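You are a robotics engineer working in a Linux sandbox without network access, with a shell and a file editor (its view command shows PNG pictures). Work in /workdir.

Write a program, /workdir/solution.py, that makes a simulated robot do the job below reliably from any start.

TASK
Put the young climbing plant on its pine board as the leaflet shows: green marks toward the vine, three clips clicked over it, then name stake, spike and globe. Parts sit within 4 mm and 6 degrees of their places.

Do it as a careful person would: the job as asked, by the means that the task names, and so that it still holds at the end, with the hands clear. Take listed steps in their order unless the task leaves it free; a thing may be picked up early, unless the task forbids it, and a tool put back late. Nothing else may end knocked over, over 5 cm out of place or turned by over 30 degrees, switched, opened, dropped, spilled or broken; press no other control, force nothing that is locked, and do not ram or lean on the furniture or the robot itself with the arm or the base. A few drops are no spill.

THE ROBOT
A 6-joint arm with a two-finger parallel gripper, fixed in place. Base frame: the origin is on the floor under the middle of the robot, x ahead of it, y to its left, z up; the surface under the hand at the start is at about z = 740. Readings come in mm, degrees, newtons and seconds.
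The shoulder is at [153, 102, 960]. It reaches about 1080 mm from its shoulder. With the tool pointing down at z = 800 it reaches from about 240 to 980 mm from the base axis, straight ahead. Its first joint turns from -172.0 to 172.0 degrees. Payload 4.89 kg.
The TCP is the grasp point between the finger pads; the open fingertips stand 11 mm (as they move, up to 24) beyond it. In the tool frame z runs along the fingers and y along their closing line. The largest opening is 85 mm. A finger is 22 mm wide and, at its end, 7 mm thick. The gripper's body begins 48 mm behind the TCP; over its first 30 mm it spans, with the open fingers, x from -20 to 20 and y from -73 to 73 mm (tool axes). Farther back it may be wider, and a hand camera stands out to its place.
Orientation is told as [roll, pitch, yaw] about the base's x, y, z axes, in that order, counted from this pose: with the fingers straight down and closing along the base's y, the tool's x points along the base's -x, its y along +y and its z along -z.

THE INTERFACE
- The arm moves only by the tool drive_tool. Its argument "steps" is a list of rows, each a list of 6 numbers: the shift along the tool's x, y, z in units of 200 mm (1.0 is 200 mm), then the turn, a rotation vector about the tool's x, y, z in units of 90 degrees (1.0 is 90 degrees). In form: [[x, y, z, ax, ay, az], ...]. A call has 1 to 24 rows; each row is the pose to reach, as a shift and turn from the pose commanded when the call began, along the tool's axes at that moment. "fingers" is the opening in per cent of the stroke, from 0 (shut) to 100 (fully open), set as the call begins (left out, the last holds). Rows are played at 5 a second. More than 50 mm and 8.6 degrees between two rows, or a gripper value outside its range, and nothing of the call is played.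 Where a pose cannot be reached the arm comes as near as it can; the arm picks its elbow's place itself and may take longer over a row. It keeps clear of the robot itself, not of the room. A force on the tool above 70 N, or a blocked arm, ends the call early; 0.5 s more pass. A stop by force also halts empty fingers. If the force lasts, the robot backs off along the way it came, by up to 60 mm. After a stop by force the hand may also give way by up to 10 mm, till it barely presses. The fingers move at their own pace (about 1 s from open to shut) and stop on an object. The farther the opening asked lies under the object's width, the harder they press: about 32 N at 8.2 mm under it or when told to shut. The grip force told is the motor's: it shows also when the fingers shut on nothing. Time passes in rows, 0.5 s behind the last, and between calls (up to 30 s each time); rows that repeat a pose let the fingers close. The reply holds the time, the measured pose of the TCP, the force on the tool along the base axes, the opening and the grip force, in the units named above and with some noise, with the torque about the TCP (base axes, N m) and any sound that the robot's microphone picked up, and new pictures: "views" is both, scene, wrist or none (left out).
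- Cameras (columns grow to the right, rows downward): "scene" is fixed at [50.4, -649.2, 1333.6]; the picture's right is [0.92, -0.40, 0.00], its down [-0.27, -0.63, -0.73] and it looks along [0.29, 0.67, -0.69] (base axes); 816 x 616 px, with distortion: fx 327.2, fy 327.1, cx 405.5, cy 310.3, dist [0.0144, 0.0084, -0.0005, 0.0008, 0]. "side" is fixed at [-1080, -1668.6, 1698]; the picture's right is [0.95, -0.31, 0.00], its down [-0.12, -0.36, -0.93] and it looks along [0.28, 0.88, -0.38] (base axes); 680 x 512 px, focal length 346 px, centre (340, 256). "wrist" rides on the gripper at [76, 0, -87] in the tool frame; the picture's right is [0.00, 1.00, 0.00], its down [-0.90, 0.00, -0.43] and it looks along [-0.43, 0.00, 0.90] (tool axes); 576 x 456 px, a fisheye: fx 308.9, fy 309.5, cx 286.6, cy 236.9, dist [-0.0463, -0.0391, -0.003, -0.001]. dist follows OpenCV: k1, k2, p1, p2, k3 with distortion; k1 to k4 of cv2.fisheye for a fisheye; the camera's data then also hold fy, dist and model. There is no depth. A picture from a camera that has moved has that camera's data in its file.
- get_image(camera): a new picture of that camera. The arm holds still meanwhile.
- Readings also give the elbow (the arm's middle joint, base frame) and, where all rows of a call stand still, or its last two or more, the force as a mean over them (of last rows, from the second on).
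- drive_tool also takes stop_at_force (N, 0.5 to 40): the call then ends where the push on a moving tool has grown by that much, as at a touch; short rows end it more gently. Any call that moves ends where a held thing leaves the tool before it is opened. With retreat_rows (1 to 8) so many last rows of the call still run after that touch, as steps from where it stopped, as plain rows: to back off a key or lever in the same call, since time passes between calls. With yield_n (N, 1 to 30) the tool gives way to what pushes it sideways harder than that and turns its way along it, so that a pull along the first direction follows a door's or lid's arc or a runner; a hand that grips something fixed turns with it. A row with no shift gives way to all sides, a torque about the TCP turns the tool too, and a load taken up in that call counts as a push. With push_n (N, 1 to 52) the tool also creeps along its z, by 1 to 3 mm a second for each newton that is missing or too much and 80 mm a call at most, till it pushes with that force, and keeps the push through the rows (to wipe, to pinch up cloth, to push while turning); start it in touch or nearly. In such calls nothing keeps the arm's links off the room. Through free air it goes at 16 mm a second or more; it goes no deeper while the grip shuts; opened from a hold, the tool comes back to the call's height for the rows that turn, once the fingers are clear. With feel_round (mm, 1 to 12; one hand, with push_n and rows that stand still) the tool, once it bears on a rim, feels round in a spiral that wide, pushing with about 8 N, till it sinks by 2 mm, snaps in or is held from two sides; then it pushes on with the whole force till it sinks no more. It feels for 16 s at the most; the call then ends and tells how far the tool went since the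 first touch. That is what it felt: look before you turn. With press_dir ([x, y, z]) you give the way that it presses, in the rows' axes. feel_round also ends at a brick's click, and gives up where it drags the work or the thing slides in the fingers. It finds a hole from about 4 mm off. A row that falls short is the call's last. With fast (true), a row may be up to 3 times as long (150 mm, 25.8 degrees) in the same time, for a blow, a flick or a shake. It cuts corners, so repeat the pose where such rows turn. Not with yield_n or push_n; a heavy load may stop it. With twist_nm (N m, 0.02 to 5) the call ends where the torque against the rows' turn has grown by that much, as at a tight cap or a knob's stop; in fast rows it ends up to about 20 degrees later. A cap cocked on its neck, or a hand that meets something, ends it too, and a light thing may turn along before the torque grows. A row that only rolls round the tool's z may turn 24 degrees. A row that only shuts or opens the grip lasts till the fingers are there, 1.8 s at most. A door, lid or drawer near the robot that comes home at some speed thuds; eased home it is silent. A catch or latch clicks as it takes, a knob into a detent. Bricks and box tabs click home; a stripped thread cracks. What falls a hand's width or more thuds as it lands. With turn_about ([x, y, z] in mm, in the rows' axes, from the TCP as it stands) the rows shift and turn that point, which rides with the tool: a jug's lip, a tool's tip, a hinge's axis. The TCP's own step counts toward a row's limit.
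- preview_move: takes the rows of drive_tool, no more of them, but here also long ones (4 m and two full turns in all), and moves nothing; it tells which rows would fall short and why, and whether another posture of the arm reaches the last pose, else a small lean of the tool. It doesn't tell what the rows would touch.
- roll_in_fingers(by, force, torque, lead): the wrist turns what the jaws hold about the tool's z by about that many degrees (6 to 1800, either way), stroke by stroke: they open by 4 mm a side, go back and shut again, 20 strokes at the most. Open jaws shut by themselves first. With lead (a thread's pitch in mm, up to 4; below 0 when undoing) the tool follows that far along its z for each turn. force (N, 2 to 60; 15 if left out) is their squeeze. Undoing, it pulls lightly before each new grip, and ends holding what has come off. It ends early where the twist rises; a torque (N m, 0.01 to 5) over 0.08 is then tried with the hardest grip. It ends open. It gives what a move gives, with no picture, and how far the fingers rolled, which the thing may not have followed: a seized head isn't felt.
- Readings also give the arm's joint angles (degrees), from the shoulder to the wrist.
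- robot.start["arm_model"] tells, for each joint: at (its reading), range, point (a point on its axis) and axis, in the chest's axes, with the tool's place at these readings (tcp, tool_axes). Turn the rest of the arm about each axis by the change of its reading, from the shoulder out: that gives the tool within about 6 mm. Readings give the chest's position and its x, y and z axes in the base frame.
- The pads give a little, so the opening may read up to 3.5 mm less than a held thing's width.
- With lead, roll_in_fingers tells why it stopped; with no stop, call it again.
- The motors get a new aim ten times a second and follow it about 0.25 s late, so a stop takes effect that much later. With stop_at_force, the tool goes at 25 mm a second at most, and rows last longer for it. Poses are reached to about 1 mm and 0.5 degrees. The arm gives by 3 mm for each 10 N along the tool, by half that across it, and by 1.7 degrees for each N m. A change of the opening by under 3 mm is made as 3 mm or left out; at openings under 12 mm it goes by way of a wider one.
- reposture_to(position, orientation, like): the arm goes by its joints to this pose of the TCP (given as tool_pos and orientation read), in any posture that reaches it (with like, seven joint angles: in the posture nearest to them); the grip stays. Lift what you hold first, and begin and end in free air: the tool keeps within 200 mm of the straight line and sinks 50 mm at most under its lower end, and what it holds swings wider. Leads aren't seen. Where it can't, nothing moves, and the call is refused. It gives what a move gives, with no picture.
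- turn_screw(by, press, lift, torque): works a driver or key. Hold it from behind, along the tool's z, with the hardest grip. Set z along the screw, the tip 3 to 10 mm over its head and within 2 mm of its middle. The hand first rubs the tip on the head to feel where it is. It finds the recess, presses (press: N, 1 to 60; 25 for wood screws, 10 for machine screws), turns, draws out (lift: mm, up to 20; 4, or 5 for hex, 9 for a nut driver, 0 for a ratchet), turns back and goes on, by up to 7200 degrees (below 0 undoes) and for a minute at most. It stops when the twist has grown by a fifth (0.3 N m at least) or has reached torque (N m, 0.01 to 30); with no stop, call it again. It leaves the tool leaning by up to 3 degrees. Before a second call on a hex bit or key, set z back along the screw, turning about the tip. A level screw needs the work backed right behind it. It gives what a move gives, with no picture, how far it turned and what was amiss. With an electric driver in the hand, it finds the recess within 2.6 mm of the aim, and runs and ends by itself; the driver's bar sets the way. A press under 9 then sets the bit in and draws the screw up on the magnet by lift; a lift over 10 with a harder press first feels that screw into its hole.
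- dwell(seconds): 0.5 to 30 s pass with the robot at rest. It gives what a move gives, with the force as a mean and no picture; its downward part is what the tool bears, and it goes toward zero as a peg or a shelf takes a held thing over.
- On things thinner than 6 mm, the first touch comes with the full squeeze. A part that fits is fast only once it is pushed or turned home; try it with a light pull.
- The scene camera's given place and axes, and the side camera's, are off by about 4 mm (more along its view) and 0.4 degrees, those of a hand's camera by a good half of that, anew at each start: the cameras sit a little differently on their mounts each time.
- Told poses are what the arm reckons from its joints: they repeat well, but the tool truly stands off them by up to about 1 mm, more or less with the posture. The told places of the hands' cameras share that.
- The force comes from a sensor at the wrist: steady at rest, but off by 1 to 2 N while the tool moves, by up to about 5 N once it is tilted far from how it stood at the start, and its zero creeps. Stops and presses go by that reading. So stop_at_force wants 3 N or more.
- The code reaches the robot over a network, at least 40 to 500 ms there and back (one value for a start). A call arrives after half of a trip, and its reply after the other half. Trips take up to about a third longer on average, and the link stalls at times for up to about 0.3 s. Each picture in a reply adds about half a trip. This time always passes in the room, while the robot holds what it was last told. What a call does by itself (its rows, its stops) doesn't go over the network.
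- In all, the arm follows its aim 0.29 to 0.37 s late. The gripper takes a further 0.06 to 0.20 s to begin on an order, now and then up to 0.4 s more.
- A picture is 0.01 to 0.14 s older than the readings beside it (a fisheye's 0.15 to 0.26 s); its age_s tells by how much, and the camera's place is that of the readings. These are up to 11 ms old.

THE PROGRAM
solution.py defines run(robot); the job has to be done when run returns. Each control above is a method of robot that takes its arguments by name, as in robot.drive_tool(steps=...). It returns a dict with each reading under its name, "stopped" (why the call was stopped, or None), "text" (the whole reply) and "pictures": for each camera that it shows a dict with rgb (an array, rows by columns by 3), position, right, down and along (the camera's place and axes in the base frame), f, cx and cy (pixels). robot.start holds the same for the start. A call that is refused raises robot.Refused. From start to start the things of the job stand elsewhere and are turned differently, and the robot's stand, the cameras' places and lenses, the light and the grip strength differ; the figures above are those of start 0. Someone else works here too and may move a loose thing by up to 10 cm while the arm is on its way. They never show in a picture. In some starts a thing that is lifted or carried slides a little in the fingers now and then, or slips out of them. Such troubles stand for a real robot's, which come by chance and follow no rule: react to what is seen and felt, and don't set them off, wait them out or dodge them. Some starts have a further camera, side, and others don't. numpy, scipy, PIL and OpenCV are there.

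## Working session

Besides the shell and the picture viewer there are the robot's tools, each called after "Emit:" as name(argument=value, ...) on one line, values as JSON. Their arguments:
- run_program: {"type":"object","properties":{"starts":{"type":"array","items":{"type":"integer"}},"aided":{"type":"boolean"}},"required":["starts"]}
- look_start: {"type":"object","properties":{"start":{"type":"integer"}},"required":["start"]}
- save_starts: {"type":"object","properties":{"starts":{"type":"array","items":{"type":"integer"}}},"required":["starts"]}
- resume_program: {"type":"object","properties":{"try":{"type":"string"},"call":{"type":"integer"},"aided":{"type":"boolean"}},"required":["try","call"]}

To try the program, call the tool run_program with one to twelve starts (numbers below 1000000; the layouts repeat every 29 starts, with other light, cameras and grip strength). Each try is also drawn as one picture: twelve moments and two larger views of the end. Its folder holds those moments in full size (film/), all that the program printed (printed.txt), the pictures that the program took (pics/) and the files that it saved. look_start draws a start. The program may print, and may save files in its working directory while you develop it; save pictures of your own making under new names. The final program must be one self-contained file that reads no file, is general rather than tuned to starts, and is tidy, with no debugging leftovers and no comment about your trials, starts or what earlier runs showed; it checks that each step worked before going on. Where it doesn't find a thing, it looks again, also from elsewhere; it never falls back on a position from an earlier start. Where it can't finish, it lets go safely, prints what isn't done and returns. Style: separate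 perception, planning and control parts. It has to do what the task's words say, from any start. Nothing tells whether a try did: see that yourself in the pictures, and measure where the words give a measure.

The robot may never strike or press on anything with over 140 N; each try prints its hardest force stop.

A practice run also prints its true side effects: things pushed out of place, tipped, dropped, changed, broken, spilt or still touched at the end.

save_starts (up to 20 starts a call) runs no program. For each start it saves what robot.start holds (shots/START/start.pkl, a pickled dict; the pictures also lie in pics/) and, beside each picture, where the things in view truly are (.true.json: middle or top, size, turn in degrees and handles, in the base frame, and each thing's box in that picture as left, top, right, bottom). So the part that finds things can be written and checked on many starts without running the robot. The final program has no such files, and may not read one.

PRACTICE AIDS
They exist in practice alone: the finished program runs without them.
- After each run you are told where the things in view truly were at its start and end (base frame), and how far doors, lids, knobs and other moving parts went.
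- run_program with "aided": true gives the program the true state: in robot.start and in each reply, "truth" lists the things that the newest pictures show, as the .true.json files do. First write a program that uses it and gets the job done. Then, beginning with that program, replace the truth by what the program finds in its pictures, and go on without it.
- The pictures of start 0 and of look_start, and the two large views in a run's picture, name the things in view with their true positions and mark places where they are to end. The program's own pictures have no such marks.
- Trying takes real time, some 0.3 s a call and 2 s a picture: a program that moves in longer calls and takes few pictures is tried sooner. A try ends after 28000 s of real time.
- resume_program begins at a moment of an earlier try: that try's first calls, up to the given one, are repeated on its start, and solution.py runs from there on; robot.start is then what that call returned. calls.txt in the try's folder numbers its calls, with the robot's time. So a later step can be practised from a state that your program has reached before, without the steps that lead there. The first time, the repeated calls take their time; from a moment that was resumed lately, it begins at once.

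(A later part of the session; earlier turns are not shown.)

View /workdir/v/a.png

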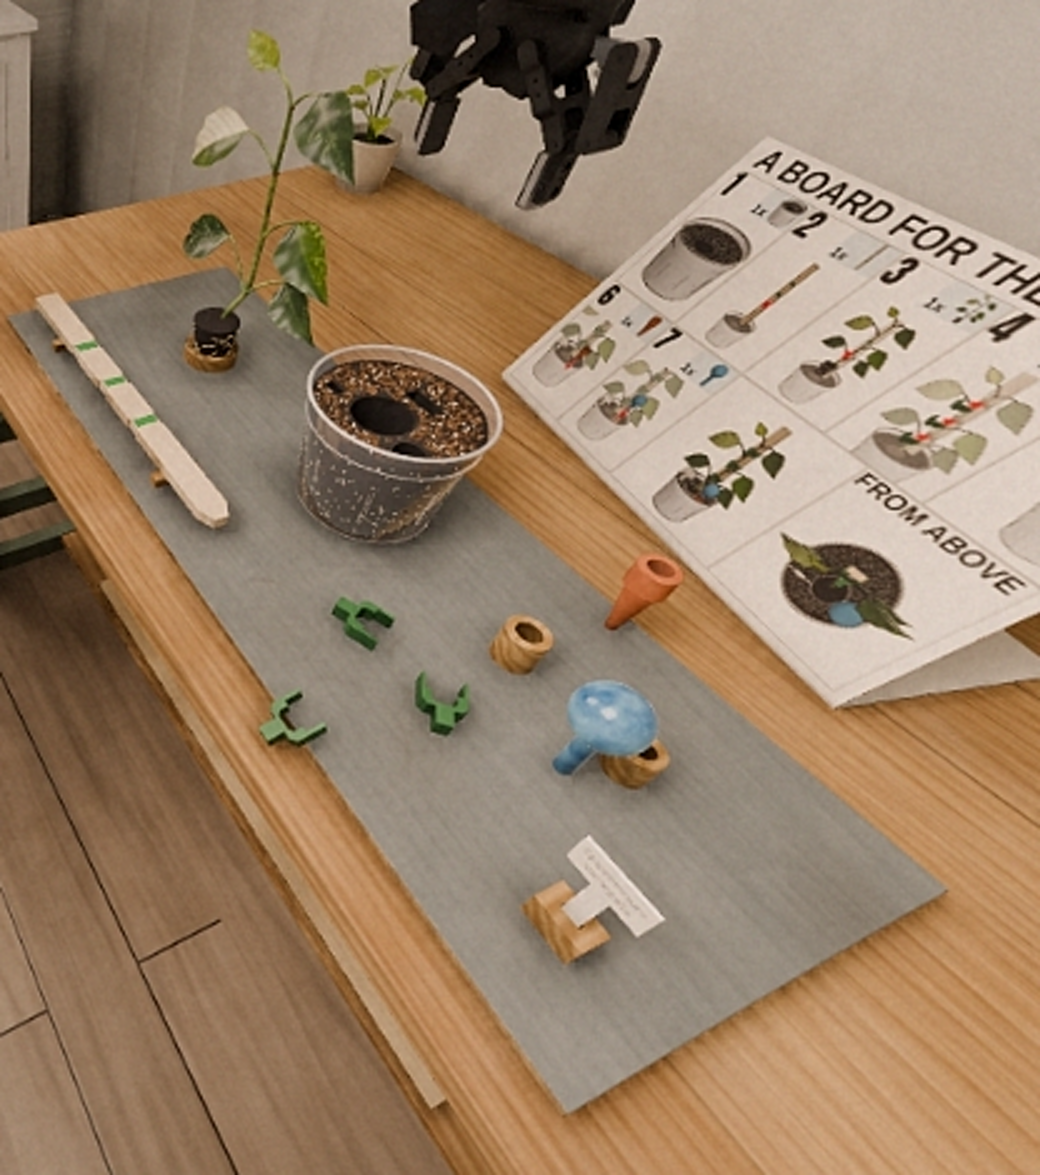

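```bash
cd /workdir; cat > dev/ls2.py <<'E'
import json,pickle,sys,numpy as np
for s in range(0,40):
    T={}
    for cam in ['side','wrist','scene']:
        try: th=json.load(open(f'shots/{s}/pics/000_{cam}.true.json'))['things']
        except: continue
        for t in th:
            T[(t['name'],tuple(t['centre']))]=t
    L=list(T.values())
    g=lambda n:[t for t in L if n in t['name']]
    b=g('pine board')[0]
    o=f"{s:2d} board {b['centre'][:2]} y{b['yaw']:.0f} "
    for n in ['nursery','climbing','name stake','spike','globe','kit board','leaflet']:
        x=g(n)
        o+=f"| {n[:5]} "+(f"{int(x[0]['centre'][0])},{int(x[0]['centre'][1])},{int(x[0]['centre'][2])} y{x[0]['yaw']:.0f} t{x[0]['tilt']}" if x else '-')
    print(o)
    print('      clips',[(*map(int,t['centre']),int(t['yaw']),t['tilt']) for t in g('clip')])
E
python3 dev/ls2.py
python3 -c "
import cv2,numpy as np
ims=[cv2.resize(cv2.imread(f'shots/{s}/pics/000_scene.png'),(544,410),interpolation=cv2.INTER_AREA) for s in range(1,13)]
cv2.imwrite('v/a.png',np.vstack([np.hstack(ims[i*3:i*3+3]) for i in range(4)]))
"
```

```text
 0 board [431.0, -66.0] y-1 | nurse 581,-280,811 y-91 t0| climb 580,-30,918 y-91 t0| name  435,-627,797 y-91 t3| spike 668,-480,788 y149 t0| globe 529,-553,797 y-31 t0| kit b 536,-279,761 y-91 t0| leafl 905,-414,873 y-104 t0
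      clips [(478, -397, 756, -158, 90), (482, -483, 756, -44, 90), (366, -449, 754, -92, 112)]
 1 board [480.0, 125.0] y44 | nurse 784,34,811 y38 t0| climb 559,256,918 y-46 t0| name  883,-265,797 y-46 t3| spike 833,-85,788 y-22 t0| globe 978,-77,797 y-19 t0| kit b 705,50,761 y-46 t0| leafl -
      clips [(619, -83, 756, -108, 90), (889, -312, 756, 103, 90), (879, -123, 756, -48, 90)]
 2 board [433.0, 13.0] y45 | nurse 774,-78,811 y-164 t0| climb 510,146,918 y-45 t0| name  838,-373,797 y-45 t3| spike 585,-175,788 y84 t0| globe 896,-190,797 y61 t0| kit b 658,-59,761 y-45 t0| leafl -
      clips [(790, -277, 756, 67, 90), (814, -414, 756, 107, 90), (734, -355, 756, 28, 90)]
 3 board [494.0, -23.0] y43 | nurse 750,-71,811 y-47 t0| climb 575,107,918 y-47 t0| name  889,-421,797 y-47 t3| spike 724,-247,788 y-77 t0| globe 1012,-259,797 y-60 t0| kit b -| leafl -
      clips [(834, -290, 756, 177, 90), (826, -434, 756, 152, 90), (857, -125, 756, 171, 90)]
 4 board [469.0, 30.0] y47 | nurse 750,17,811 y151 t0| climb 540,166,918 y-43 t0| name  893,-336,797 y-43 t3| spike 558,-117,788 y123 t0| globe 977,-239,797 y144 t0| kit b 698,-32,761 y-43 t0| leafl -
      clips [(954, -84, 756, -118, 90), (802, -313, 756, 47, 90), (847, -379, 756, 159, 90)]
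 5 board [438.0, 14.0] y45 | nurse 697,-25,811 y-45 t0| climb 515,147,918 y-45 t0| name  847,-369,797 y-45 t3| spike 799,-98,788 y156 t0| globe 977,-310,797 y99 t0| kit b -| leafl -
      clips [(698, -287, 756, -72, 90), (532, 8, 756, -76, 90), (724, -360, 752, 45, 90)]
 6 board [489.0, 28.0] y45 | nurse 764,0,811 y-60 t0| climb 566,160,918 y-45 t0| name  896,-358,797 y-45 t3| spike 831,-245,788 y-160 t0| globe 991,-139,797 y-108 t0| kit b -| leafl -
      clips [(531, 92, 756, 109, 90), (786, -165, 756, 110, 90), (889, -62, 756, -165, 90)]
 7 board [578.0, 91.0] y0 | nurse 740,-162,811 y-19 t0| climb 727,130,918 y-90 t0| name  593,-470,797 y-90 t3| spike 579,-165,788 y159 t0| globe 688,-514,797 y46 t0| kit b 687,-120,761 y-90 t0| leafl -
      clips [(599, -530, 756, 22, 90), (621, -386, 756, -77, 90), (579, -336, 756, -170, 90)]
 8 board [453.0, -15.0] y47 | nurse 743,-45,811 y160 t0| climb 526,120,918 y-43 t0| name  873,-387,797 y-43 t3| spike 794,-213,788 y-76 t0| globe 1008,-301,797 y-63 t0| kit b -| leafl -
      clips [(474, -91, 756, 98, 90), (800, -298, 756, 79, 90), (871, -120, 756, 96, 90)]
 9 board [581.0, 494.0] y0 | nurse 754,244,811 y166 t0| climb 729,535,918 y-90 t0| name  603,-66,797 y-90 t3| spike 537,235,788 y13 t0| globe 730,-80,797 y98 t0| kit b 693,284,761 y-90 t0| leafl -
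      clips [(624, 425, 756, -48, 90), (534, 362, 756, 156, 90), (579, -136, 756, -165, 90)]
10 board [445.0, -4.0] y47 | nurse 704,-36,811 y-43 t0| climb 517,131,918 y-43 t0| name  864,-375,797 y-43 t3| spike 938,-128,788 y87 t0| globe 984,-197,797 y-164 t0| kit b 673,-68,761 y-43 t0| leafl -
      clips [(812, -226, 756, 56, 90), (786, -163, 756, -81, 90), (779, -399, 754, 106, 77)]
11 board [503.0, 8.0] y46 | nurse 798,-22,811 y10 t0| climb 578,142,918 y-44 t0| name  917,-370,797 y-44 t3| spike 915,-223,788 y64 t0| globe 954,-334,797 y133 t0| kit b 730,-60,761 y-44 t0| leafl -
      clips [(842, -376, 756, 63, 90), (699, -231, 756, -71, 90), (886, -298, 756, -25, 90)]
12 board [420.0, 50.0] y0 | nurse 599,-198,811 y-55 t0| climb 568,90,918 y-90 t0| name  438,-510,797 y-90 t3| spike 436,-454,788 y-10 t0| globe 550,-545,797 y-175 t0| kit b -| leafl -
      clips [(674, -406, 756, -89, 90), (525, -381, 756, 20, 90), (447, -590, 753, 104, 86)]
13 board [510.0, -57.0] y44 | nurse 807,-131,811 y140 t0| climb 587,76,918 y-46 t0| name  914,-444,797 y-46 t3| spike 875,-405,788 y-24 t0| globe 1058,-270,797 y97 t0| kit b -| leafl -
      clips [(766, 4, 756, 77, 90), (852, -302, 756, 123, 90), (790, -305, 756, -72, 90)]
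14 board [420.0, -50.0] y0 | nurse 575,-260,811 y-90 t0| climb 568,-10,918 y-90 t0| name  438,-610,797 y-90 t3| spike 450,-717,754 y-176 t89| globe 569,-598,797 y139 t0| kit b 530,-260,761 y-90 t0| leafl -
      clips [(478, -409, 756, -13, 90), (513, -499, 756, 96, 90), (396, -441, 756, 164, 90)]
15 board [403.0, 49.0] y45 | nurse 674,45,811 y-149 t0| climb 479,182,918 y-45 t0| name  812,-334,797 y-45 t3| spike 798,-78,788 y-110 t0| globe 847,-246,797 y-129 t0| kit b 629,-21,761 y-45 t0| leafl -
      clips [(753, -385, 754, 151, 75), (764, -229, 756, 124, 90), (877, -68, 756, 87, 90)]
16 board [330.0, 250.0] y47 | nurse 611,248,811 y168 t0| climb 401,386,918 y-43 t0| name  755,-116,797 y-43 t3| spike 659,37,788 y-104 t0| globe 836,-8,797 y152 t0| kit b 559,189,761 y-43 t0| leafl -
      clips [(738, 34, 756, 60, 90), (544, 47, 756, -53, 90), (626, -64, 756, -61, 90)]
17 board [197.0, 533.0] y47 | nurse 456,501,811 y-43 t0| climb 270,668,918 y-43 t0| name  617,161,797 y-43 t3| spike 590,411,788 y123 t0| globe 723,190,797 y47 t0| kit b 425,468,761 y-43 t0| leafl -
      clips [(267, 539, 756, -121, 90), (308, 532, 756, 44, 90), (594, 76, 753, 138, 72)]
18 board [320.0, -350.0] y0 | nurse 510,-614,811 y9 t0| climb 468,-310,918 y-90 t0| name  338,-910,797 y-90 t3| spike 430,-761,788 y-34 t0| globe 534,-828,797 y-37 t0| kit b -| leafl -
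      clips [(385, -438, 756, -89, 90), (278, -685, 756, 112, 90), (377, -708, 756, 142, 90)]
19 board [446.0, 9.0] y44 | nurse 774,-58,811 y-149 t0| climb 524,141,918 y-46 t0| name  851,-379,797 y-46 t3| spike 777,-235,788 y-34 t0| globe 966,-230,797 y145 t0| kit b -| leafl -
      clips [(837, -470, 754, -117, 94), (695, -205, 756, 21, 90), (617, -206, 756, 85, 90)]
20 board [509.0, -57.0] y45 | nurse 767,-95,811 y-45 t0| climb 586,76,918 y-45 t0| name  918,-440,797 y-45 t3| spike 663,-238,788 y-90 t0| globe 985,-275,797 y-91 t0| kit b 735,-127,761 y-45 t0| leafl -
      clips [(814, -246, 756, -68, 90), (830, -182, 756, -64, 90), (810, -378, 756, 106, 90)]
21 board [570.0, -45.0] y45 | nurse 828,-85,811 y-45 t0| climb 647,88,918 y-45 t0| name  977,-430,797 y-45 t3| spike 919,-228,788 y32 t0| globe 1004,-341,797 y119 t0| kit b 796,-117,761 y-45 t0| leafl -
      clips [(956, -123, 756, -144, 90), (932, -457, 756, -17, 90), (845, -243, 756, 144, 90)]
22 board [420.0, 142.0] y1 | nurse 600,-106,811 y32 t0| climb 568,184,918 y-89 t0| name  448,-418,797 y-89 t3| spike 562,-284,788 y-175 t0| globe 605,-417,797 y-125 t0| kit b -| leafl -
      clips [(666, -308, 756, -126, 90), (414, -161, 756, 98, 90), (478, -377, 756, -64, 90)]
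23 board [474.0, 49.0] y45 | nurse 732,11,811 y-45 t0| climb 550,182,918 y-45 t0| name  882,-334,797 y-45 t3| spike 804,-83,788 y-58 t0| globe 1016,-268,797 y-52 t0| kit b -| leafl -
      clips [(831, -234, 756, -68, 90), (630, -123, 756, -66, 90), (801, -316, 756, -116, 90)]
24 board [433.0, -6.0] y47 | nurse 714,-43,811 y140 t0| climb 506,129,918 y-43 t0| name  852,-378,797 y-43 t3| spike 782,-402,788 y-88 t0| globe 862,-225,797 y-31 t0| kit b -| leafl -
      clips [(803, -141, 756, 19, 90), (876, -433, 756, 174, 90), (648, -268, 756, -67, 90)]
25 board [459.0, 8.0] y44 | nurse 746,-59,811 y-17 t0| climb 538,139,918 y-46 t0| name  859,-384,797 y-46 t3| spike 595,-185,788 y149 t0| globe 971,-240,797 y-70 t0| kit b 683,-67,761 y-46 t0| leafl -
      clips [(638, -230, 756, 37, 90), (864, -453, 756, -126, 90), (930, -177, 756, 92, 90)]
26 board [415.0, 42.0] y2 | nurse 583,-202,811 y138 t0| climb 561,87,918 y-88 t0| name  452,-517,797 y-88 t3| spike 572,-397,788 y4 t0| globe 527,-568,797 y133 t0| kit b 532,-164,761 y-88 t0| leafl -
      clips [(446, -422, 756, -81, 90), (490, -368, 756, 27, 90), (407, -547, 756, -168, 90)]
27 board [496.0, 23.0] y45 | nurse 760,1,811 y-127 t0| climb 572,157,918 y-45 t0| name  907,-358,797 y-45 t3| spike 908,-110,788 y-72 t0| globe 897,-227,797 y168 t0| kit b 723,-46,761 y-45 t0| leafl -
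      clips [(793, -256, 756, -103, 90), (601, -155, 755, -72, 111), (794, -156, 756, -48, 90)]
28 board [332.0, 262.0] y45 | nurse 595,246,811 y28 t0| climb 409,395,918 y-45 t0| name  741,-122,797 y-45 t3| spike 671,-4,788 y36 t0| globe 862,-11,797 y81 t0| kit b -| leafl -
      clips [(794, -136, 756, -164, 90), (752, 120, 756, -105, 90), (624, 79, 756, 57, 90)]
29 board [431.0, -67.0] y-1 | nurse 581,-280,811 y-91 t0| climb 580,-30,918 y-91 t0| name  435,-627,797 y-91 t3| spike 668,-481,788 y149 t0| globe 529,-553,797 y-31 t0| kit b -| leafl -
      clips [(478, -397, 756, -158, 90), (482, -484, 756, -44, 90), (366, -450, 754, -92, 112)]
30 board [480.0, 125.0] y44 | nurse 784,34,811 y38 t0| climb 559,256,918 y-46 t0| name  883,-265,797 y-46 t3| spike 833,-85,788 y-22 t0| globe 978,-77,797 y-19 t0| kit b -| leafl -
      clips [(619, -83, 756, -108, 90), (889, -312, 756, 103, 90), (879, -123, 756, -48, 90)]
31 board [433.0, 13.0] y45 | nurse 774,-78,811 y-164 t0| climb 510,146,918 y-45 t0| name  838,-373,797 y-45 t3| spike 585,-175,788 y84 t0| globe 896,-190,797 y61 t0| kit b 658,-59,761 y-45 t0| leafl -
      clips [(790, -277, 756, 67, 90), (814, -414, 756, 107, 90), (734, -355, 756, 28, 90)]
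32 board [494.0, -23.0] y43 | nurse 750,-71,811 y-47 t0| climb 575,107,918 y-47 t0| name  889,-421,797 y-47 t3| spike 724,-247,788 y-77 t0| globe 1012,-259,797 y-60 t0| kit b -| leafl -
      clips [(834, -290, 756, 177, 90), (826, -434, 756, 152, 90), (857, -125, 756, 171, 90)]
33 board [469.0, 30.0] y47 | nurse 750,17,811 y151 t0| climb 540,166,918 y-43 t0| name  893,-336,797 y-43 t3| spike 558,-117,788 y123 t0| globe 977,-239,797 y144 t0| kit b 698,-32,761 y-43 t0| leafl -
      clips [(954, -84, 756, -118, 90), (802, -313, 756, 47, 90), (847, -379, 756, 159, 90)]
34 board [438.0, 14.0] y45 | nurse 697,-25,811 y-45 t0| climb 515,147,918 y-45 t0| name  847,-369,797 y-45 t3| spike 799,-98,788 y156 t0| globe 977,-310,797 y99 t0| kit b -| leafl -
      clips [(698, -287, 756, -72, 90), (532, 8, 756, -76, 90), (724, -360, 752, 45, 90)]
35 board [489.0, 28.0] y45 | nurse 764,0,811 y-60 t0| climb 566,160,918 y-45 t0| name  896,-358,797 y-45 t3| spike 831,-245,788 y-160 t0| globe 991,-139,797 y-108 t0| kit b 715,-44,761 y-45 t0| leafl -
      clips [(531, 92, 756, 109, 90), (786, -165, 756, 110, 90), (889, -62, 756, -165, 90)]
36 board [578.0, 91.0] y0 | nurse 740,-162,811 y-19 t0| climb 727,130,918 y-90 t0| name  593,-470,797 y-90 t3| spike 579,-165,788 y159 t0| globe 688,-514,797 y46 t0| kit b -| leafl -
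      clips [(599, -530, 756, 22, 90), (621, -386, 756, -77, 90), (579, -336, 756, -170, 90)]
37 board [453.0, -15.0] y47 | nurse 743,-45,811 y160 t0| climb 526,120,918 y-43 t0| name  873,-387,797 y-43 t3| spike 794,-213,788 y-76 t0| globe 1008,-301,797 y-63 t0| kit b 682,-79,761 y-43 t0| leafl -
      clips [(474, -91, 756, 98, 90), (800, -298, 756, 79, 90), (871, -120, 756, 96, 90)]
38 board [581.0, 494.0] y0 | nurse 754,244,811 y166 t0| climb 729,535,918 y-90 t0| name  603,-66,797 y-90 t3| spike 537,235,788 y13 t0| globe 730,-80,797 y98 t0| kit b -| leafl -
      clips [(624, 425, 756, -48, 90), (534, 362, 756, 156, 90), (579, -136, 756, -165, 90)]
39 board [445.0, -4.0] y47 | nurse 704,-36,811 y-43 t0| climb 517,131,918 y-43 t0| name  864,-375,797 y-43 t3| spike 938,-128,788 y87 t0| globe 984,-197,797 y-164 t0| kit b 673,-68,761 y-43 t0| leafl -
      clips [(812, -226, 756, 56, 90), (786, -163, 756, -81, 90), (779, -399, 754, 106, 77)]
```

View /workdir/v/a.png

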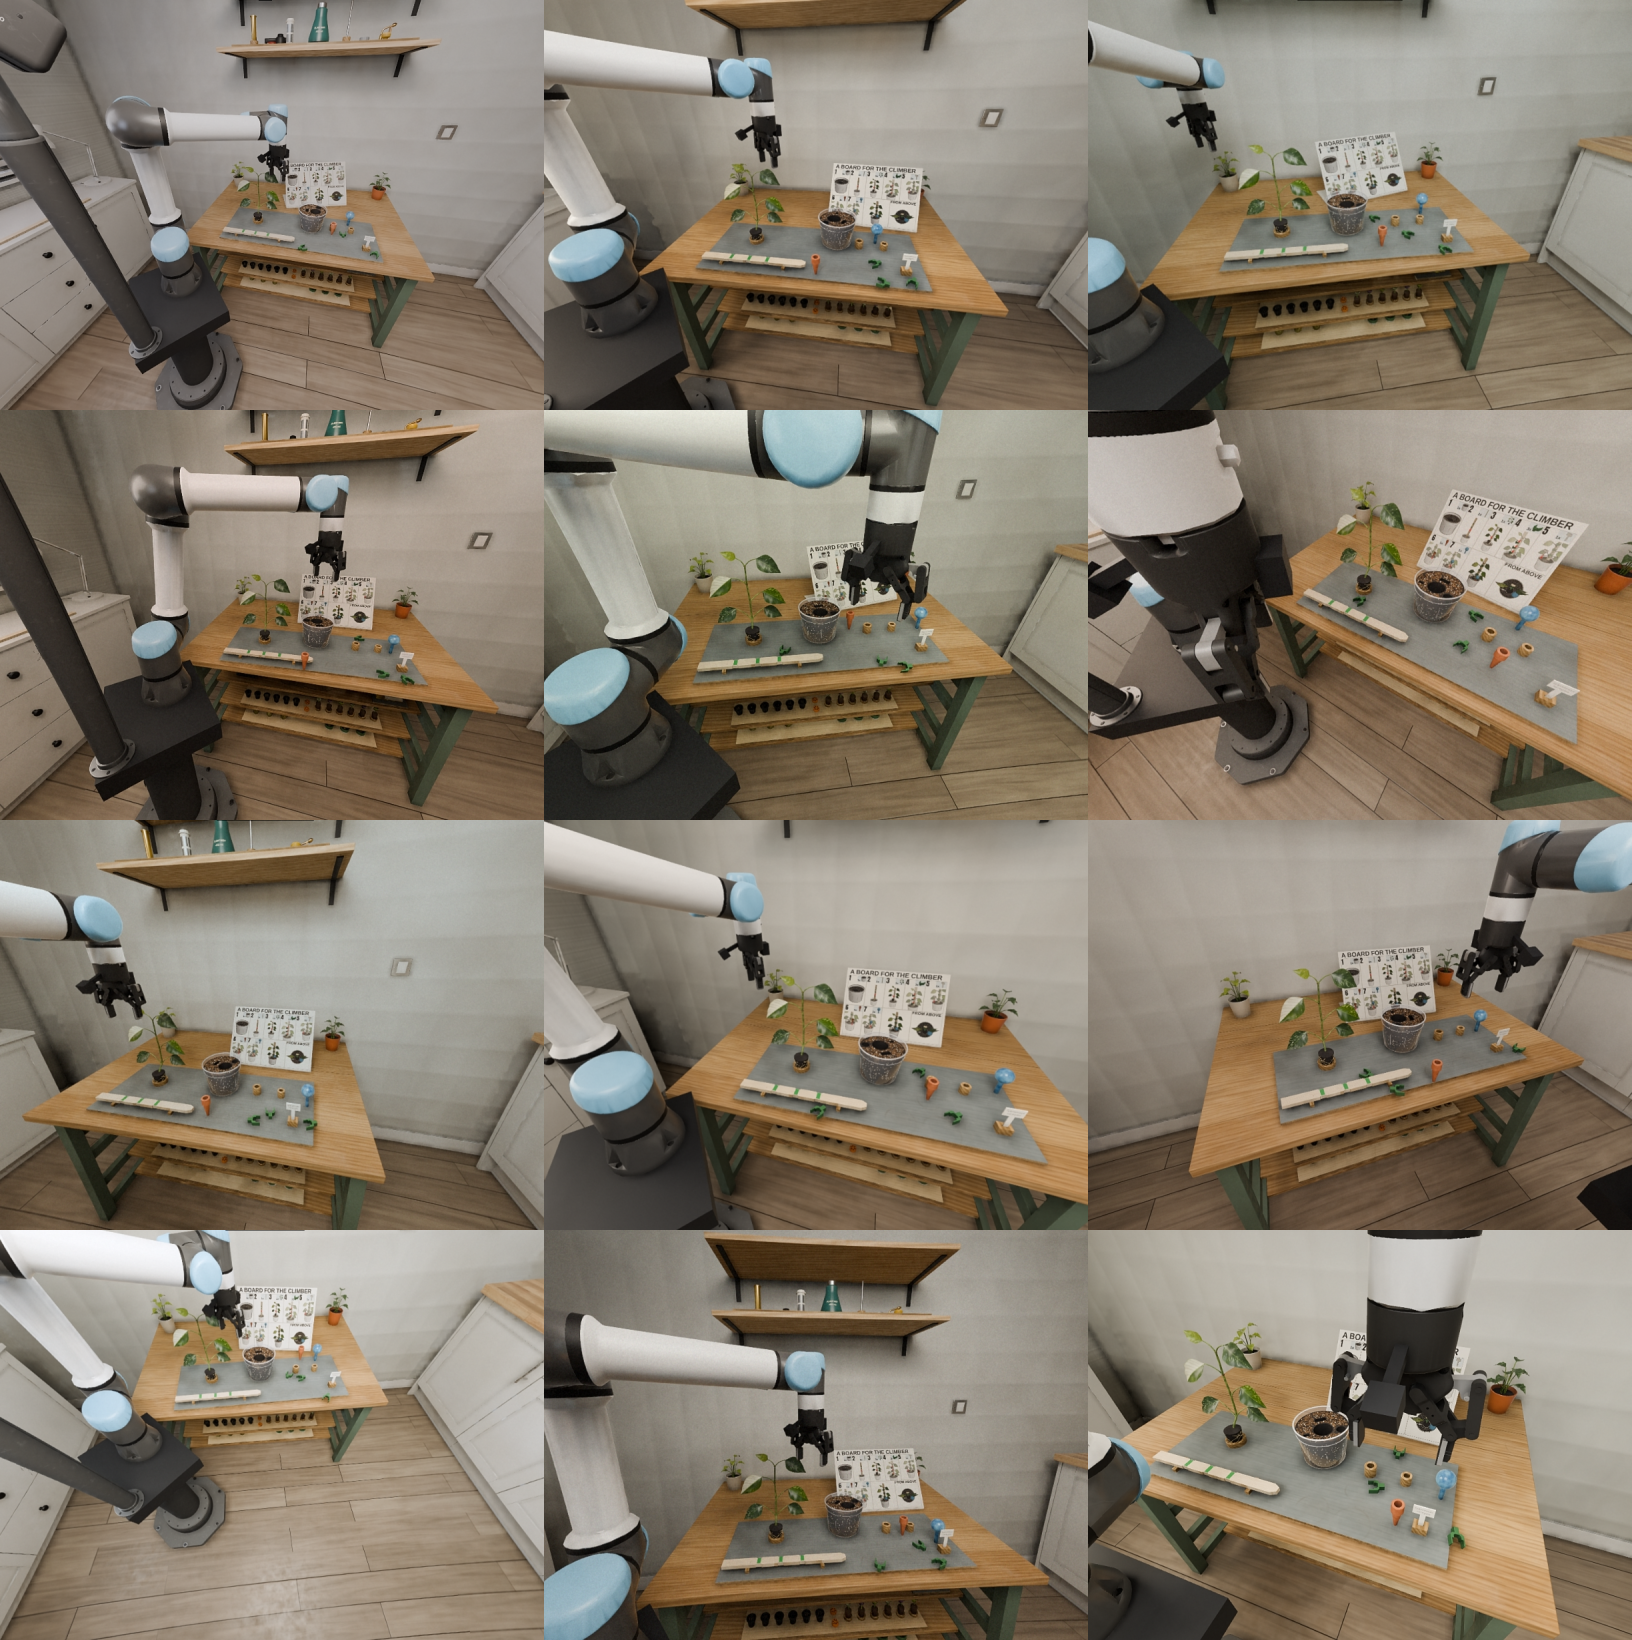

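```bash
cd /workdir; cat > dev/base.py <<'E'
import math, pickle
import numpy as np, cv2
from scipy.spatial.transform import Rotation as Rot
R0=np.diag([-1.,1.,-1.])
def unit(v):
    v=np.asarray(v,float); return v/np.linalg.norm(v)
def rot_of(o): return Rot.from_euler('xyz',o,degrees=True).as_matrix()@R0
def rpy_of(R): return Rot.from_matrix(R@R0.T).as_euler('xyz',degrees=True)
def rz(a): return Rot.from_euler('z',a,degrees=True).as_matrix()
def ry(a): return Rot.from_euler('y',a,degrees=True).as_matrix()
def rx(a): return Rot.from_euler('x',a,degrees=True).as_matrix()
def toolR(yaw,lean=0.,roll=0.):
    # lean>0: fingers point forward (along yaw direction)
    return rz(yaw)@ry(-lean)@R0@rz(roll)
CAM_P=np.array([76.,0,-87.]); CAM_A=unit([-0.43,0,0.903])
class Arm:
    def __init__(s,robot):
        s.r=robot; s.last=robot.start; s.sync(); s.n=0; s.log=[]
    def sync(s):
        s.p=np.array(s.last['tool_pos'],float); s.R=rot_of(s.last['orientation'])
    @property
    def pos(s): return np.array(s.last['tool_pos'],float)
    @property
    def F(s): return np.array(s.last['force'],float)
    def rows(s,poses):
        return [list(map(float,np.r_[s.R.T@(p-s.p)/200, Rot.from_matrix(s.R.T@R).as_rotvec(degrees=True)/90])) for p,R in poses]
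    def go(s,p=None,R=None,step=40.,turn=7.5,hold=0,v=False,**kw):
        p=s.p if p is None else np.array(p,float); R=s.R if R is None else R
        rv=Rot.from_matrix(s.R.T@R).as_rotvec()
        n=max(1,math.ceil(np.linalg.norm(p-s.p)/step),math.ceil(np.degrees(np.linalg.norm(rv))/turn))
        P=[(s.p+(p-s.p)*k/n, s.R@Rot.from_rotvec(rv*k/n).as_matrix()) for k in range(1,n+1)]+[(p,R)]*hold
        return s.path(P,v=v,**kw)
    def path(s,P,v=False,**kw):
        for i in range(0,len(P),24):
            c=P[i:i+24]
            s.last=s.r.drive_tool(steps=s.rows(c),**kw)
            s.p,s.R=c[-1]
            if v: s.show()
            if s.last['stopped'] or 'push_n' in kw or 'yield_n' in kw:
                if not v and s.last['stopped']: print('STOP',s.last['stopped'])
                s.sync(); break
        e=np.linalg.norm(s.pos-s.p)
        if e>4: print('off by',e,s.last['text']); s.sync()
        return s.last
    def show(s,tag=''):
        l=s.last
        extra=[x for x in l['text'].split('\n') if x.split(':')[0] not in ('time_s','tool_pos','orientation','force','moment','grip_width','grasp_force','joint angles','elbow','chest position','chest axes')]
        print(tag,'t',l['time_s'],'p',l['tool_pos'],'o',l['orientation'],'F',l['force'],'M',l['moment'],'w',l['grip_width'],l['grasp_force'],l['stopped'],extra)
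    def grip(s,mm,n=5):
        return s.go(hold=n-1,fingers=float(np.clip(mm/85*100,0,100)))
    def snap(s,name,cam='wrist'):
        r=s.r.get_image(camera=cam)
        d=dict(r['pictures'][cam]); d['tool_pos']=s.last['tool_pos']; d['orientation']=s.last['orientation']; d['truth']=r.get('truth'); d['grip']=s.last['grip_width']
        pickle.dump(d,open(f'{name}.pkl','wb')); 
        return r
    def look(s,target,dist,yaw,lean):
        R=toolR(yaw,lean); c=np.array(target,float)-dist*(R@CAM_A)
        return c-R@CAM_P,R
def things(r,name):
    t=r['truth']; t=t['things'] if isinstance(t,dict) else t
    return [x for x in t if name in x['name']]
E
cat > dev/e1.py <<'E'
def run(robot):
    a=Arm(robot)
    print(robot.start['truth'])
    # leaflet
    c=np.array([905.,-414,873]); yaw=-14
    f=rz(yaw)@np.array([1.,0,0]); l=rz(yaw)@np.array([0,1.,0]); up=unit(f*193+np.array([0,0,265.]))
    a.go([600,-350,1100],toolR(yaw,30))
    p,R=a.look(c,300,yaw,28); a.go(p,R); a.snap('leaf_all')
    k=0
    for vv,us in ((65,(150,50,-50,-150)),(-75,(-140,-20,130))):
        for u in us:
            p,R=a.look(c+l*u+up*vv,165,yaw,28); a.go(p,R); a.snap(f'leaf{k}'); k+=1
    a.go([600,-300,1100],toolR(0,0))
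    p,R=a.look([581,-280,865],190,0,-25); a.go(p,R); a.snap('pot')
    for nm,t,d,yaw,lean in (('clip',[478,-397,756],180,0,0),('clip2',[482,-483,756],180,0,-20),('stake',[435,-627,800],185,0,25),('globe',[529,-553,797],200,-20,0),('spike',[668,-480,790],185,0,20)):
        p,R=a.look(t,d,yaw,lean); a.go([a.p[0],a.p[1],max(a.p[2],950)]); a.go([p[0],p[1],950],R); a.go(p,R); a.snap(nm)
    a.go([a.p[0],a.p[1],1000])
    for nm,t,d,yaw,lean in (('board1',[431,-200,770],200,0,-20),('board2',[431,-60,770],200,0,-20),('board3',[431,70,770],200,0,-20)):
        p,R=a.look(t,d,yaw,lean); a.go([p[0],p[1],950],R); a.go(p,R); a.snap(nm)
    a.go([a.p[0],a.p[1],1000])
    for nm,t,d,yaw,lean in (('plant1',[580,0,800],210,0,30),('plant2',[580,-20,930],260,0,50)):
        p,R=a.look(t,d,yaw,lean); a.go(p,R); a.snap(nm); a.show()
E
cat dev/base.py dev/e1.py > solution.py
```

```text
(no output)
```

Emit:
run_program(starts=[0], aided=true)

```text
start 0: the program ran to its end; ended at 66 s after 55 calls; force stops 0; side effects: cl globe broken; picture: runs/003_start0/film.png
truly, at the start (base frame, mm): filled nursery pot middle [581.0, -280.0, 811.0], turned -91.0 degrees; notched pine board middle [431.0, -66.0, 767.0], turned -1.0 degrees; young climbing plant middle [580.0, -30.0, 918.0], turned -91.0 degrees; white name stake middle [435.0, -627.0, 797.0], turned -91.0 degrees; clay watering spike middle [668.0, -480.0, 788.0], turned 149.0 degrees; blue watering globe middle [529.0, -553.0, 797.0], turned -31.0 degrees; green vine clip middle [478.0, -397.0, 756.0], turned -158.0 degrees; green vine clip middle [482.0, -483.0, 756.0], turned -44.0 degrees; green vine clip middle [366.0, -449.0, 754.0], turned -92.0 degrees; staking kit board middle [536.0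, -279.0, 761.0], turned -91.0 degrees; staking leaflet middle [905.0, -414.0, 873.0], turned -104.0 degrees
truly, at the end (base frame, mm): filled nursery pot middle [581.0, -280.0, 811.0], turned -91.0 degrees; notched pine board middle [431.0, -66.0, 767.0], turned -1.0 degrees; young climbing plant middle [580.0, -30.0, 918.0], turned -91.0 degrees; white name stake middle [435.0, -627.0, 797.0], turned -91.0 degrees; clay watering spike middle [668.0, -480.0, 788.0], turned 149.0 degrees; blue watering globe middle [-7799.0, 2793.0, -60048.0], turned -110.0 degrees; green vine clip middle [478.0, -397.0, 756.0], turned -158.0 degrees; green vine clip middle [482.0, -483.0, 756.0], turned -44.0 degrees; green vine clip middle [366.0, -449.0, 754.0], turned -92.0 degrees; staking kit board middle [536.0, -279.0, 761.0], turned -91.0 degrees
truly, parts that move: mailer right front ear turns from 90 (shut) to 0 (open) degrees: -0 at the start, -0 to -0 on the way, -0 at the end; mailer right inner wall turns from 90 (shut) to 0 (open) degrees: 0 at the start, 0 to 0 on the way, 0 at the end
31.0, -66.0, 767.0], 'size': [30.0, 400.0, 12.0], 'yaw': -1.0, 'tilt': 0, 'foot_top_z': [761.0, 773.0]}, {'name': 'young climbing plant', 'centre': [580.0, -30.0, 918.0], 'size': [256.0, 68.0, 338.0], 'yaw': -91.0, 'tilt': 0, 'foot_top_z': [749.0, 1087.0]}, {'name': 'white name stake', 'centre': [435.0, -627.0, 797.0], 'size': [46.0, 2.0, 88.0], 'yaw': -91.0, 'tilt': 3, 'foot_top_z': [753.0, 841.0]}, {'name': 'clay watering spike', 'centre': [668.0, -480.0, 788.0], 'size': [30.0, 29.0, 78.0], 'yaw': 149.0, 'tilt': 0, 'foot_top_z': [749.0, 827.0]}, {'name': 'blue watering globe', 'centre': [529.0, -553.0, 797.0], 'size': [48.0, 48.0, 96.0], 'yaw': -31.0, 'tilt': 0, 'foot_top_z':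 [749.0, 845.0]}, {'name': 'green vine clip', 'centre': [478.0, -397.0, 756.0], 'size': [33.0, 14.0, 42.0], 'yaw': -158.0, 'tilt': 90, 'foot_top_z': [749.0, 763.0]}, {'name': 'green vine clip', 'centre': [482.0, -483.0, 756.0], 'size': [33.0, 14.0, 42.0], 'yaw': -44.0, 'tilt': 90, 'foot_top_z': [749.0, 763.0]}, {'name': 'green vine clip', 'centre': [366.0, -449.0, 754.0], 'size': [33.0, 14.0, 42.0], 'yaw': -92.0, 'tilt': 112, 'foot_top_z': [740.0, 769.0]}, {'name': 'staking kit board', 'centre': [536.0, -279.0, 761.0], 'size': [840.0, 320.0, 43.0], 'yaw': -91.0, 'tilt': 0, 'foot_top_z': [740.0, 783.0]}, {'name': 'staking leaflet', 'centre': [905.0, -414.0, 873.0], 'size': [420.0, 193.0, 265.0], 'yaw': -104.0, 'tilt': 0, 'foot_top_z': [740.0, 1005.0]}]
 t 64.3 p [516.2, -0.4, 882.1] o [0.0, -29.8, 0.1] F [0.5, -2.7, -0.8] M [0.36, 0.04, 0.24] w 85.1 0.2 None ["joints allow a turn about the tool's z of: [190.0, -150.0]"]
off by 16.84213694212314 time_s: 66.1
tool_pos: [452.7, -17.9, 983.4]
orientation: [0.1, -47.7, 0.0]
force: [-0.2, -3.7, -2.2]
moment: [0.43, -0.19, 0.46]
grip_width: 85.1
grasp_force: 0.0
joint angles: [-43.6, -31.5, 0.0, 158.9, 165.9, 59.2, -32.8]
elbow: [-96.2, 158.0, 1322.2]
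out of reach, approached as far as the arm can: row 4 (row 4: the arm would meet the robot's body; short by 17.0 mm and 2.0 degrees)
joints allow a turn about the tool's z of: [200.0, -140.0]
chest position: [-0.0, 0.2, 960.0]
chest axes: [[1.0, 0.0, 0.0], [0.0, 1.0, 0.0], [0.0, 0.0, 1.0]]
 t 66.1 p [452.7, -17.9, 983.4] o [0.1, -47.7, 0.0] F [-0.2, -3.7, -2.2] M [0.43, -0.19, 0.46] w 85.1 0.0 None ["out of reach, approached as far as the arm can: row 4 (row 4: the arm would meet the robot's body; short by 17.0 mm and 2.0 degrees)", "joints allow a turn about the tool's z of: [200.0, -140.0]"]
```

```bash
cd /workdir; ls runs/003_start0 runs/003_start0/* | head -80; cat > dev/m.py <<'E'
import sys,pickle,cv2,numpy as np
# m.py out cols scale files...
out,cols,sc=sys.argv[1],int(sys.argv[2]),float(sys.argv[3])
ims=[]
for f in sys.argv[4:]:
    crop=None
    if '@' in f: f,c=f.split('@'); crop=list(map(int,c.split(',')))
    im=pickle.load(open(f,'rb'))['rgb'][:,:,::-1] if f.endswith('pkl') else cv2.imread(f)
    if crop: im=im[crop[1]:crop[3],crop[0]:crop[2]]
    im=cv2.resize(np.ascontiguousarray(im),None,fx=sc,fy=sc,interpolation=cv2.INTER_CUBIC if sc>1 else cv2.INTER_AREA)
    cv2.putText(im,f.split('/')[-1][:24],(4,14),0,0.45,(255,255,0),1)
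    ims.append(im)
h=max(i.shape[0] for i in ims); w=max(i.shape[1] for i in ims)
ims=[cv2.copyMakeBorder(i,0,h-i.shape[0],0,w-i.shape[1],0) for i in ims]
while len(ims)%cols: ims.append(np.zeros_like(ims[0]))
cv2.imwrite(out,np.vstack([np.hstack(ims[i:i+cols]) for i in range(0,len(ims),cols)]))
E
R=runs/003_start0; python3 dev/m.py v/a.png 2 1.5 $R/leaf_all.pkl@50,0,526,380 $R/leaf0.pkl@50,0,526,380 $R/leaf1.pkl@50,0,526,380 $R/leaf2.pkl@50,0,526,380;  python3 dev/m.py v/b.png 2 1.5 $R/leaf3.pkl@50,0,526,380 $R/leaf4.pkl@50,0,526,380 $R/leaf5.pkl@50,0,526,380 $R/leaf6.pkl@50,0,526,380
```

```text
runs/003_start0/board1.pkl
runs/003_start0/board2.pkl
runs/003_start0/board3.pkl
runs/003_start0/calls.txt
runs/003_start0/clip.pkl
runs/003_start0/clip2.pkl
runs/003_start0/film.png
runs/003_start0/globe.pkl
runs/003_start0/leaf0.pkl
runs/003_start0/leaf1.pkl
runs/003_start0/leaf2.pkl
runs/003_start0/leaf3.pkl
runs/003_start0/leaf4.pkl
runs/003_start0/leaf5.pkl
runs/003_start0/leaf6.pkl
runs/003_start0/leaf_all.pkl
runs/003_start0/plant1.pkl
runs/003_start0/plant2.pkl
runs/003_start0/pot.pkl
runs/003_start0/printed.txt
runs/003_start0/solution.py
runs/003_start0/spike.pkl
runs/003_start0/stake.pkl

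runs/003_start0:
board1.pkl
board2.pkl
board3.pkl
calls.txt
clip.pkl
clip2.pkl
film
film.png
globe.pkl
leaf0.pkl
leaf1.pkl
leaf2.pkl
leaf3.pkl
leaf4.pkl
leaf5.pkl
leaf6.pkl
leaf_all.pkl
pics
plant1.pkl
plant2.pkl
pot.pkl
printed.txt
solution.py
spike.pkl
stake.pkl

runs/003_start0/film:
00_0s.png
01_7s.png
02_13s.png
03_18s.png
04_24s.png
05_30s.png
06_41s.png
07_47s.png
08_53s.png
09_59s.png
10_64s.png
11_66s.png

runs/003_start0/pics:
000_scene.json
000_scene.png
000_side.json
000_side.png
000_wrist.json
000_wrist.png
003_wrist.json
003_wrist.png
006_wrist.json
006_wrist.png
008_wrist.json
008_wrist.png
010_wrist.json
010_wrist.png
```

View /workdir/v/a.png

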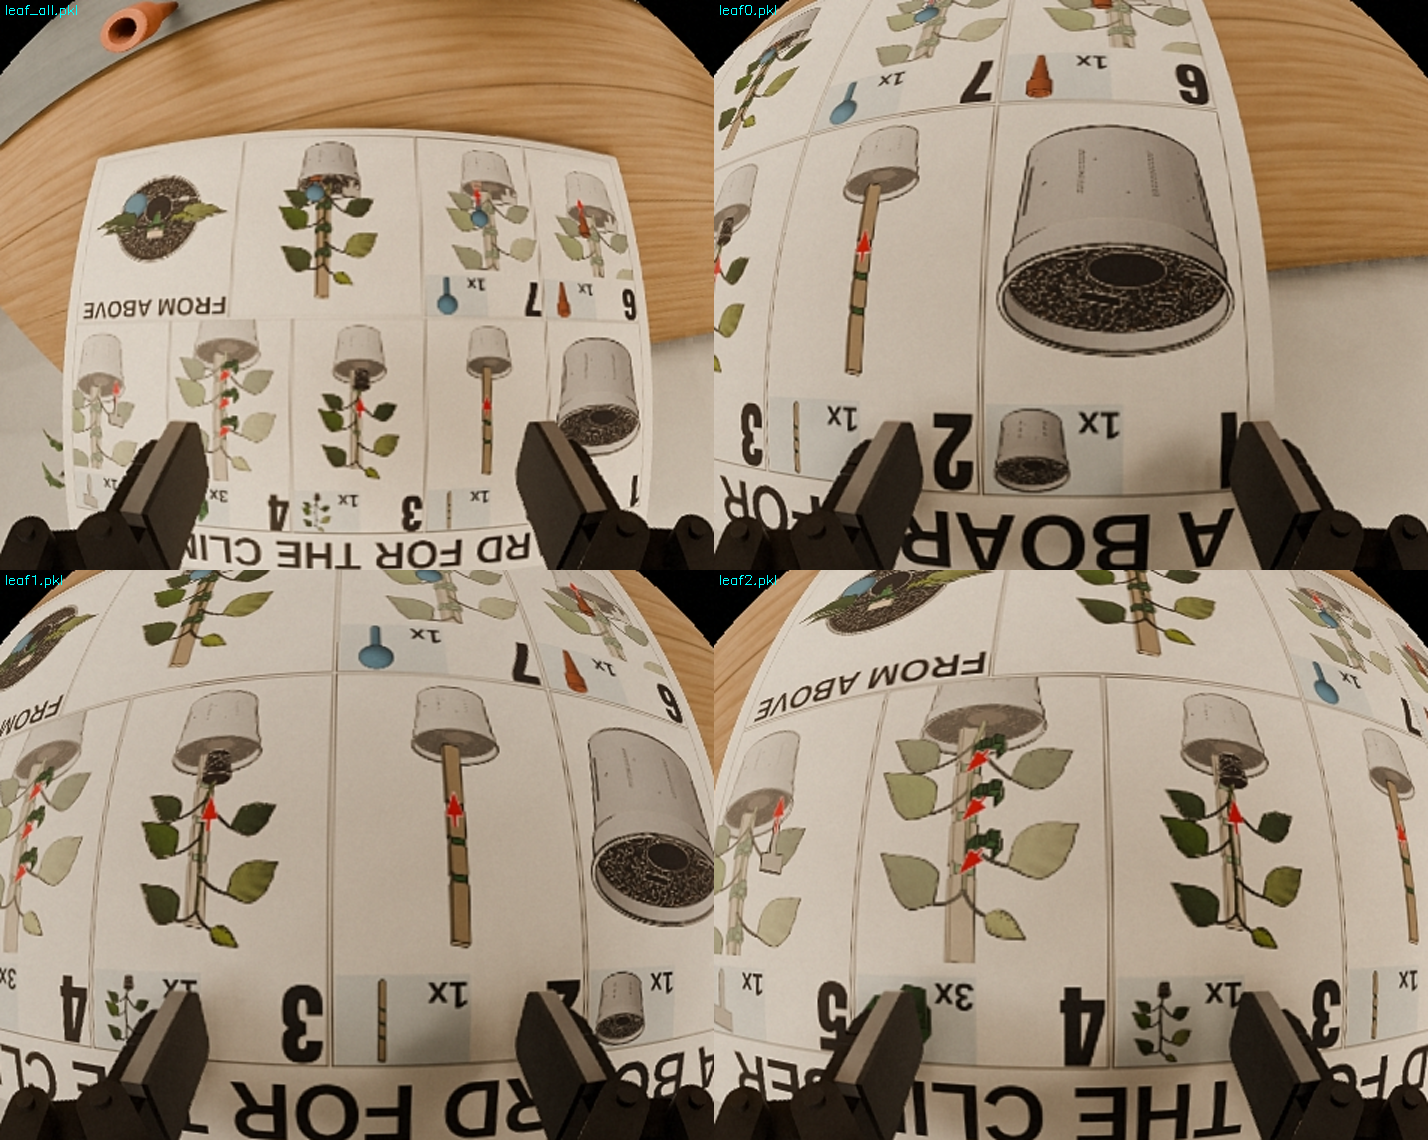

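View /workdir/v/b.png

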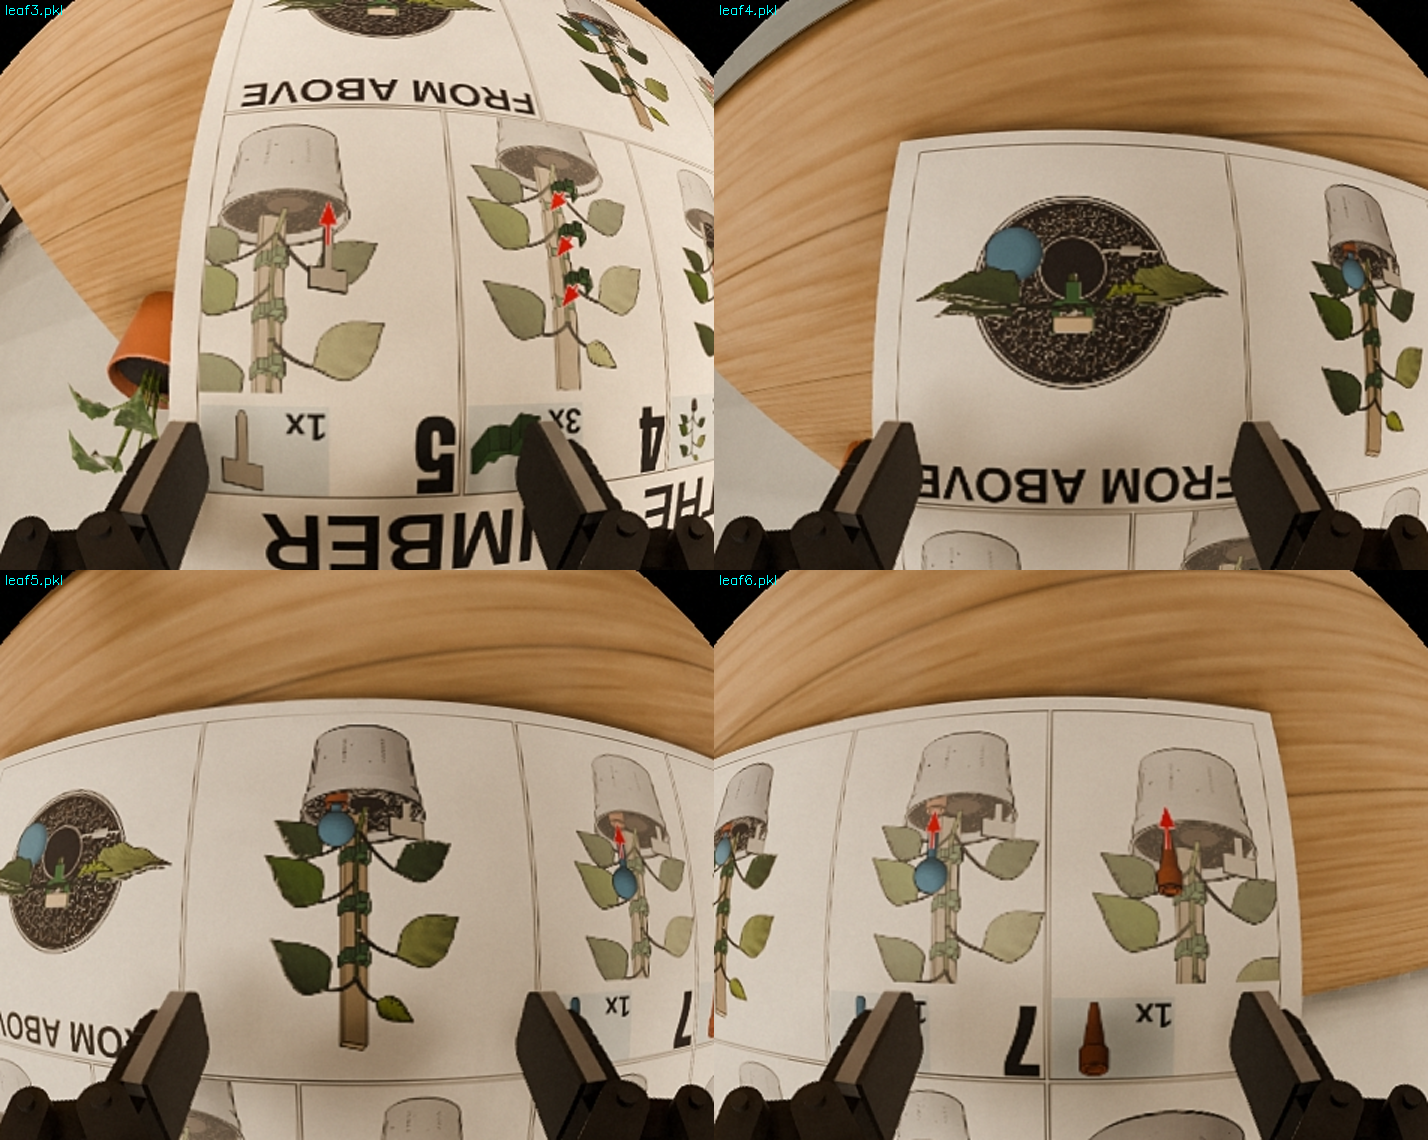

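```bash
cd /workdir; R=runs/003_start0; python3 dev/m.py v/a.png 3 2 $R/pot.pkl@140,90,430,380 $R/clip.pkl@140,90,430,380 $R/clip2.pkl@140,90,430,380 $R/stake.pkl@140,90,430,380 $R/globe.pkl@140,90,430,380 $R/spike.pkl@140,90,430,380;  python3 dev/m.py v/b.png 3 1 $R/board1.pkl $R/board2.pkl $R/board3.pkl $R/plant1.pkl $R/plant2.pkl $R/film/10_64s.png@200,80,776,536
```

```text
(no output)
```

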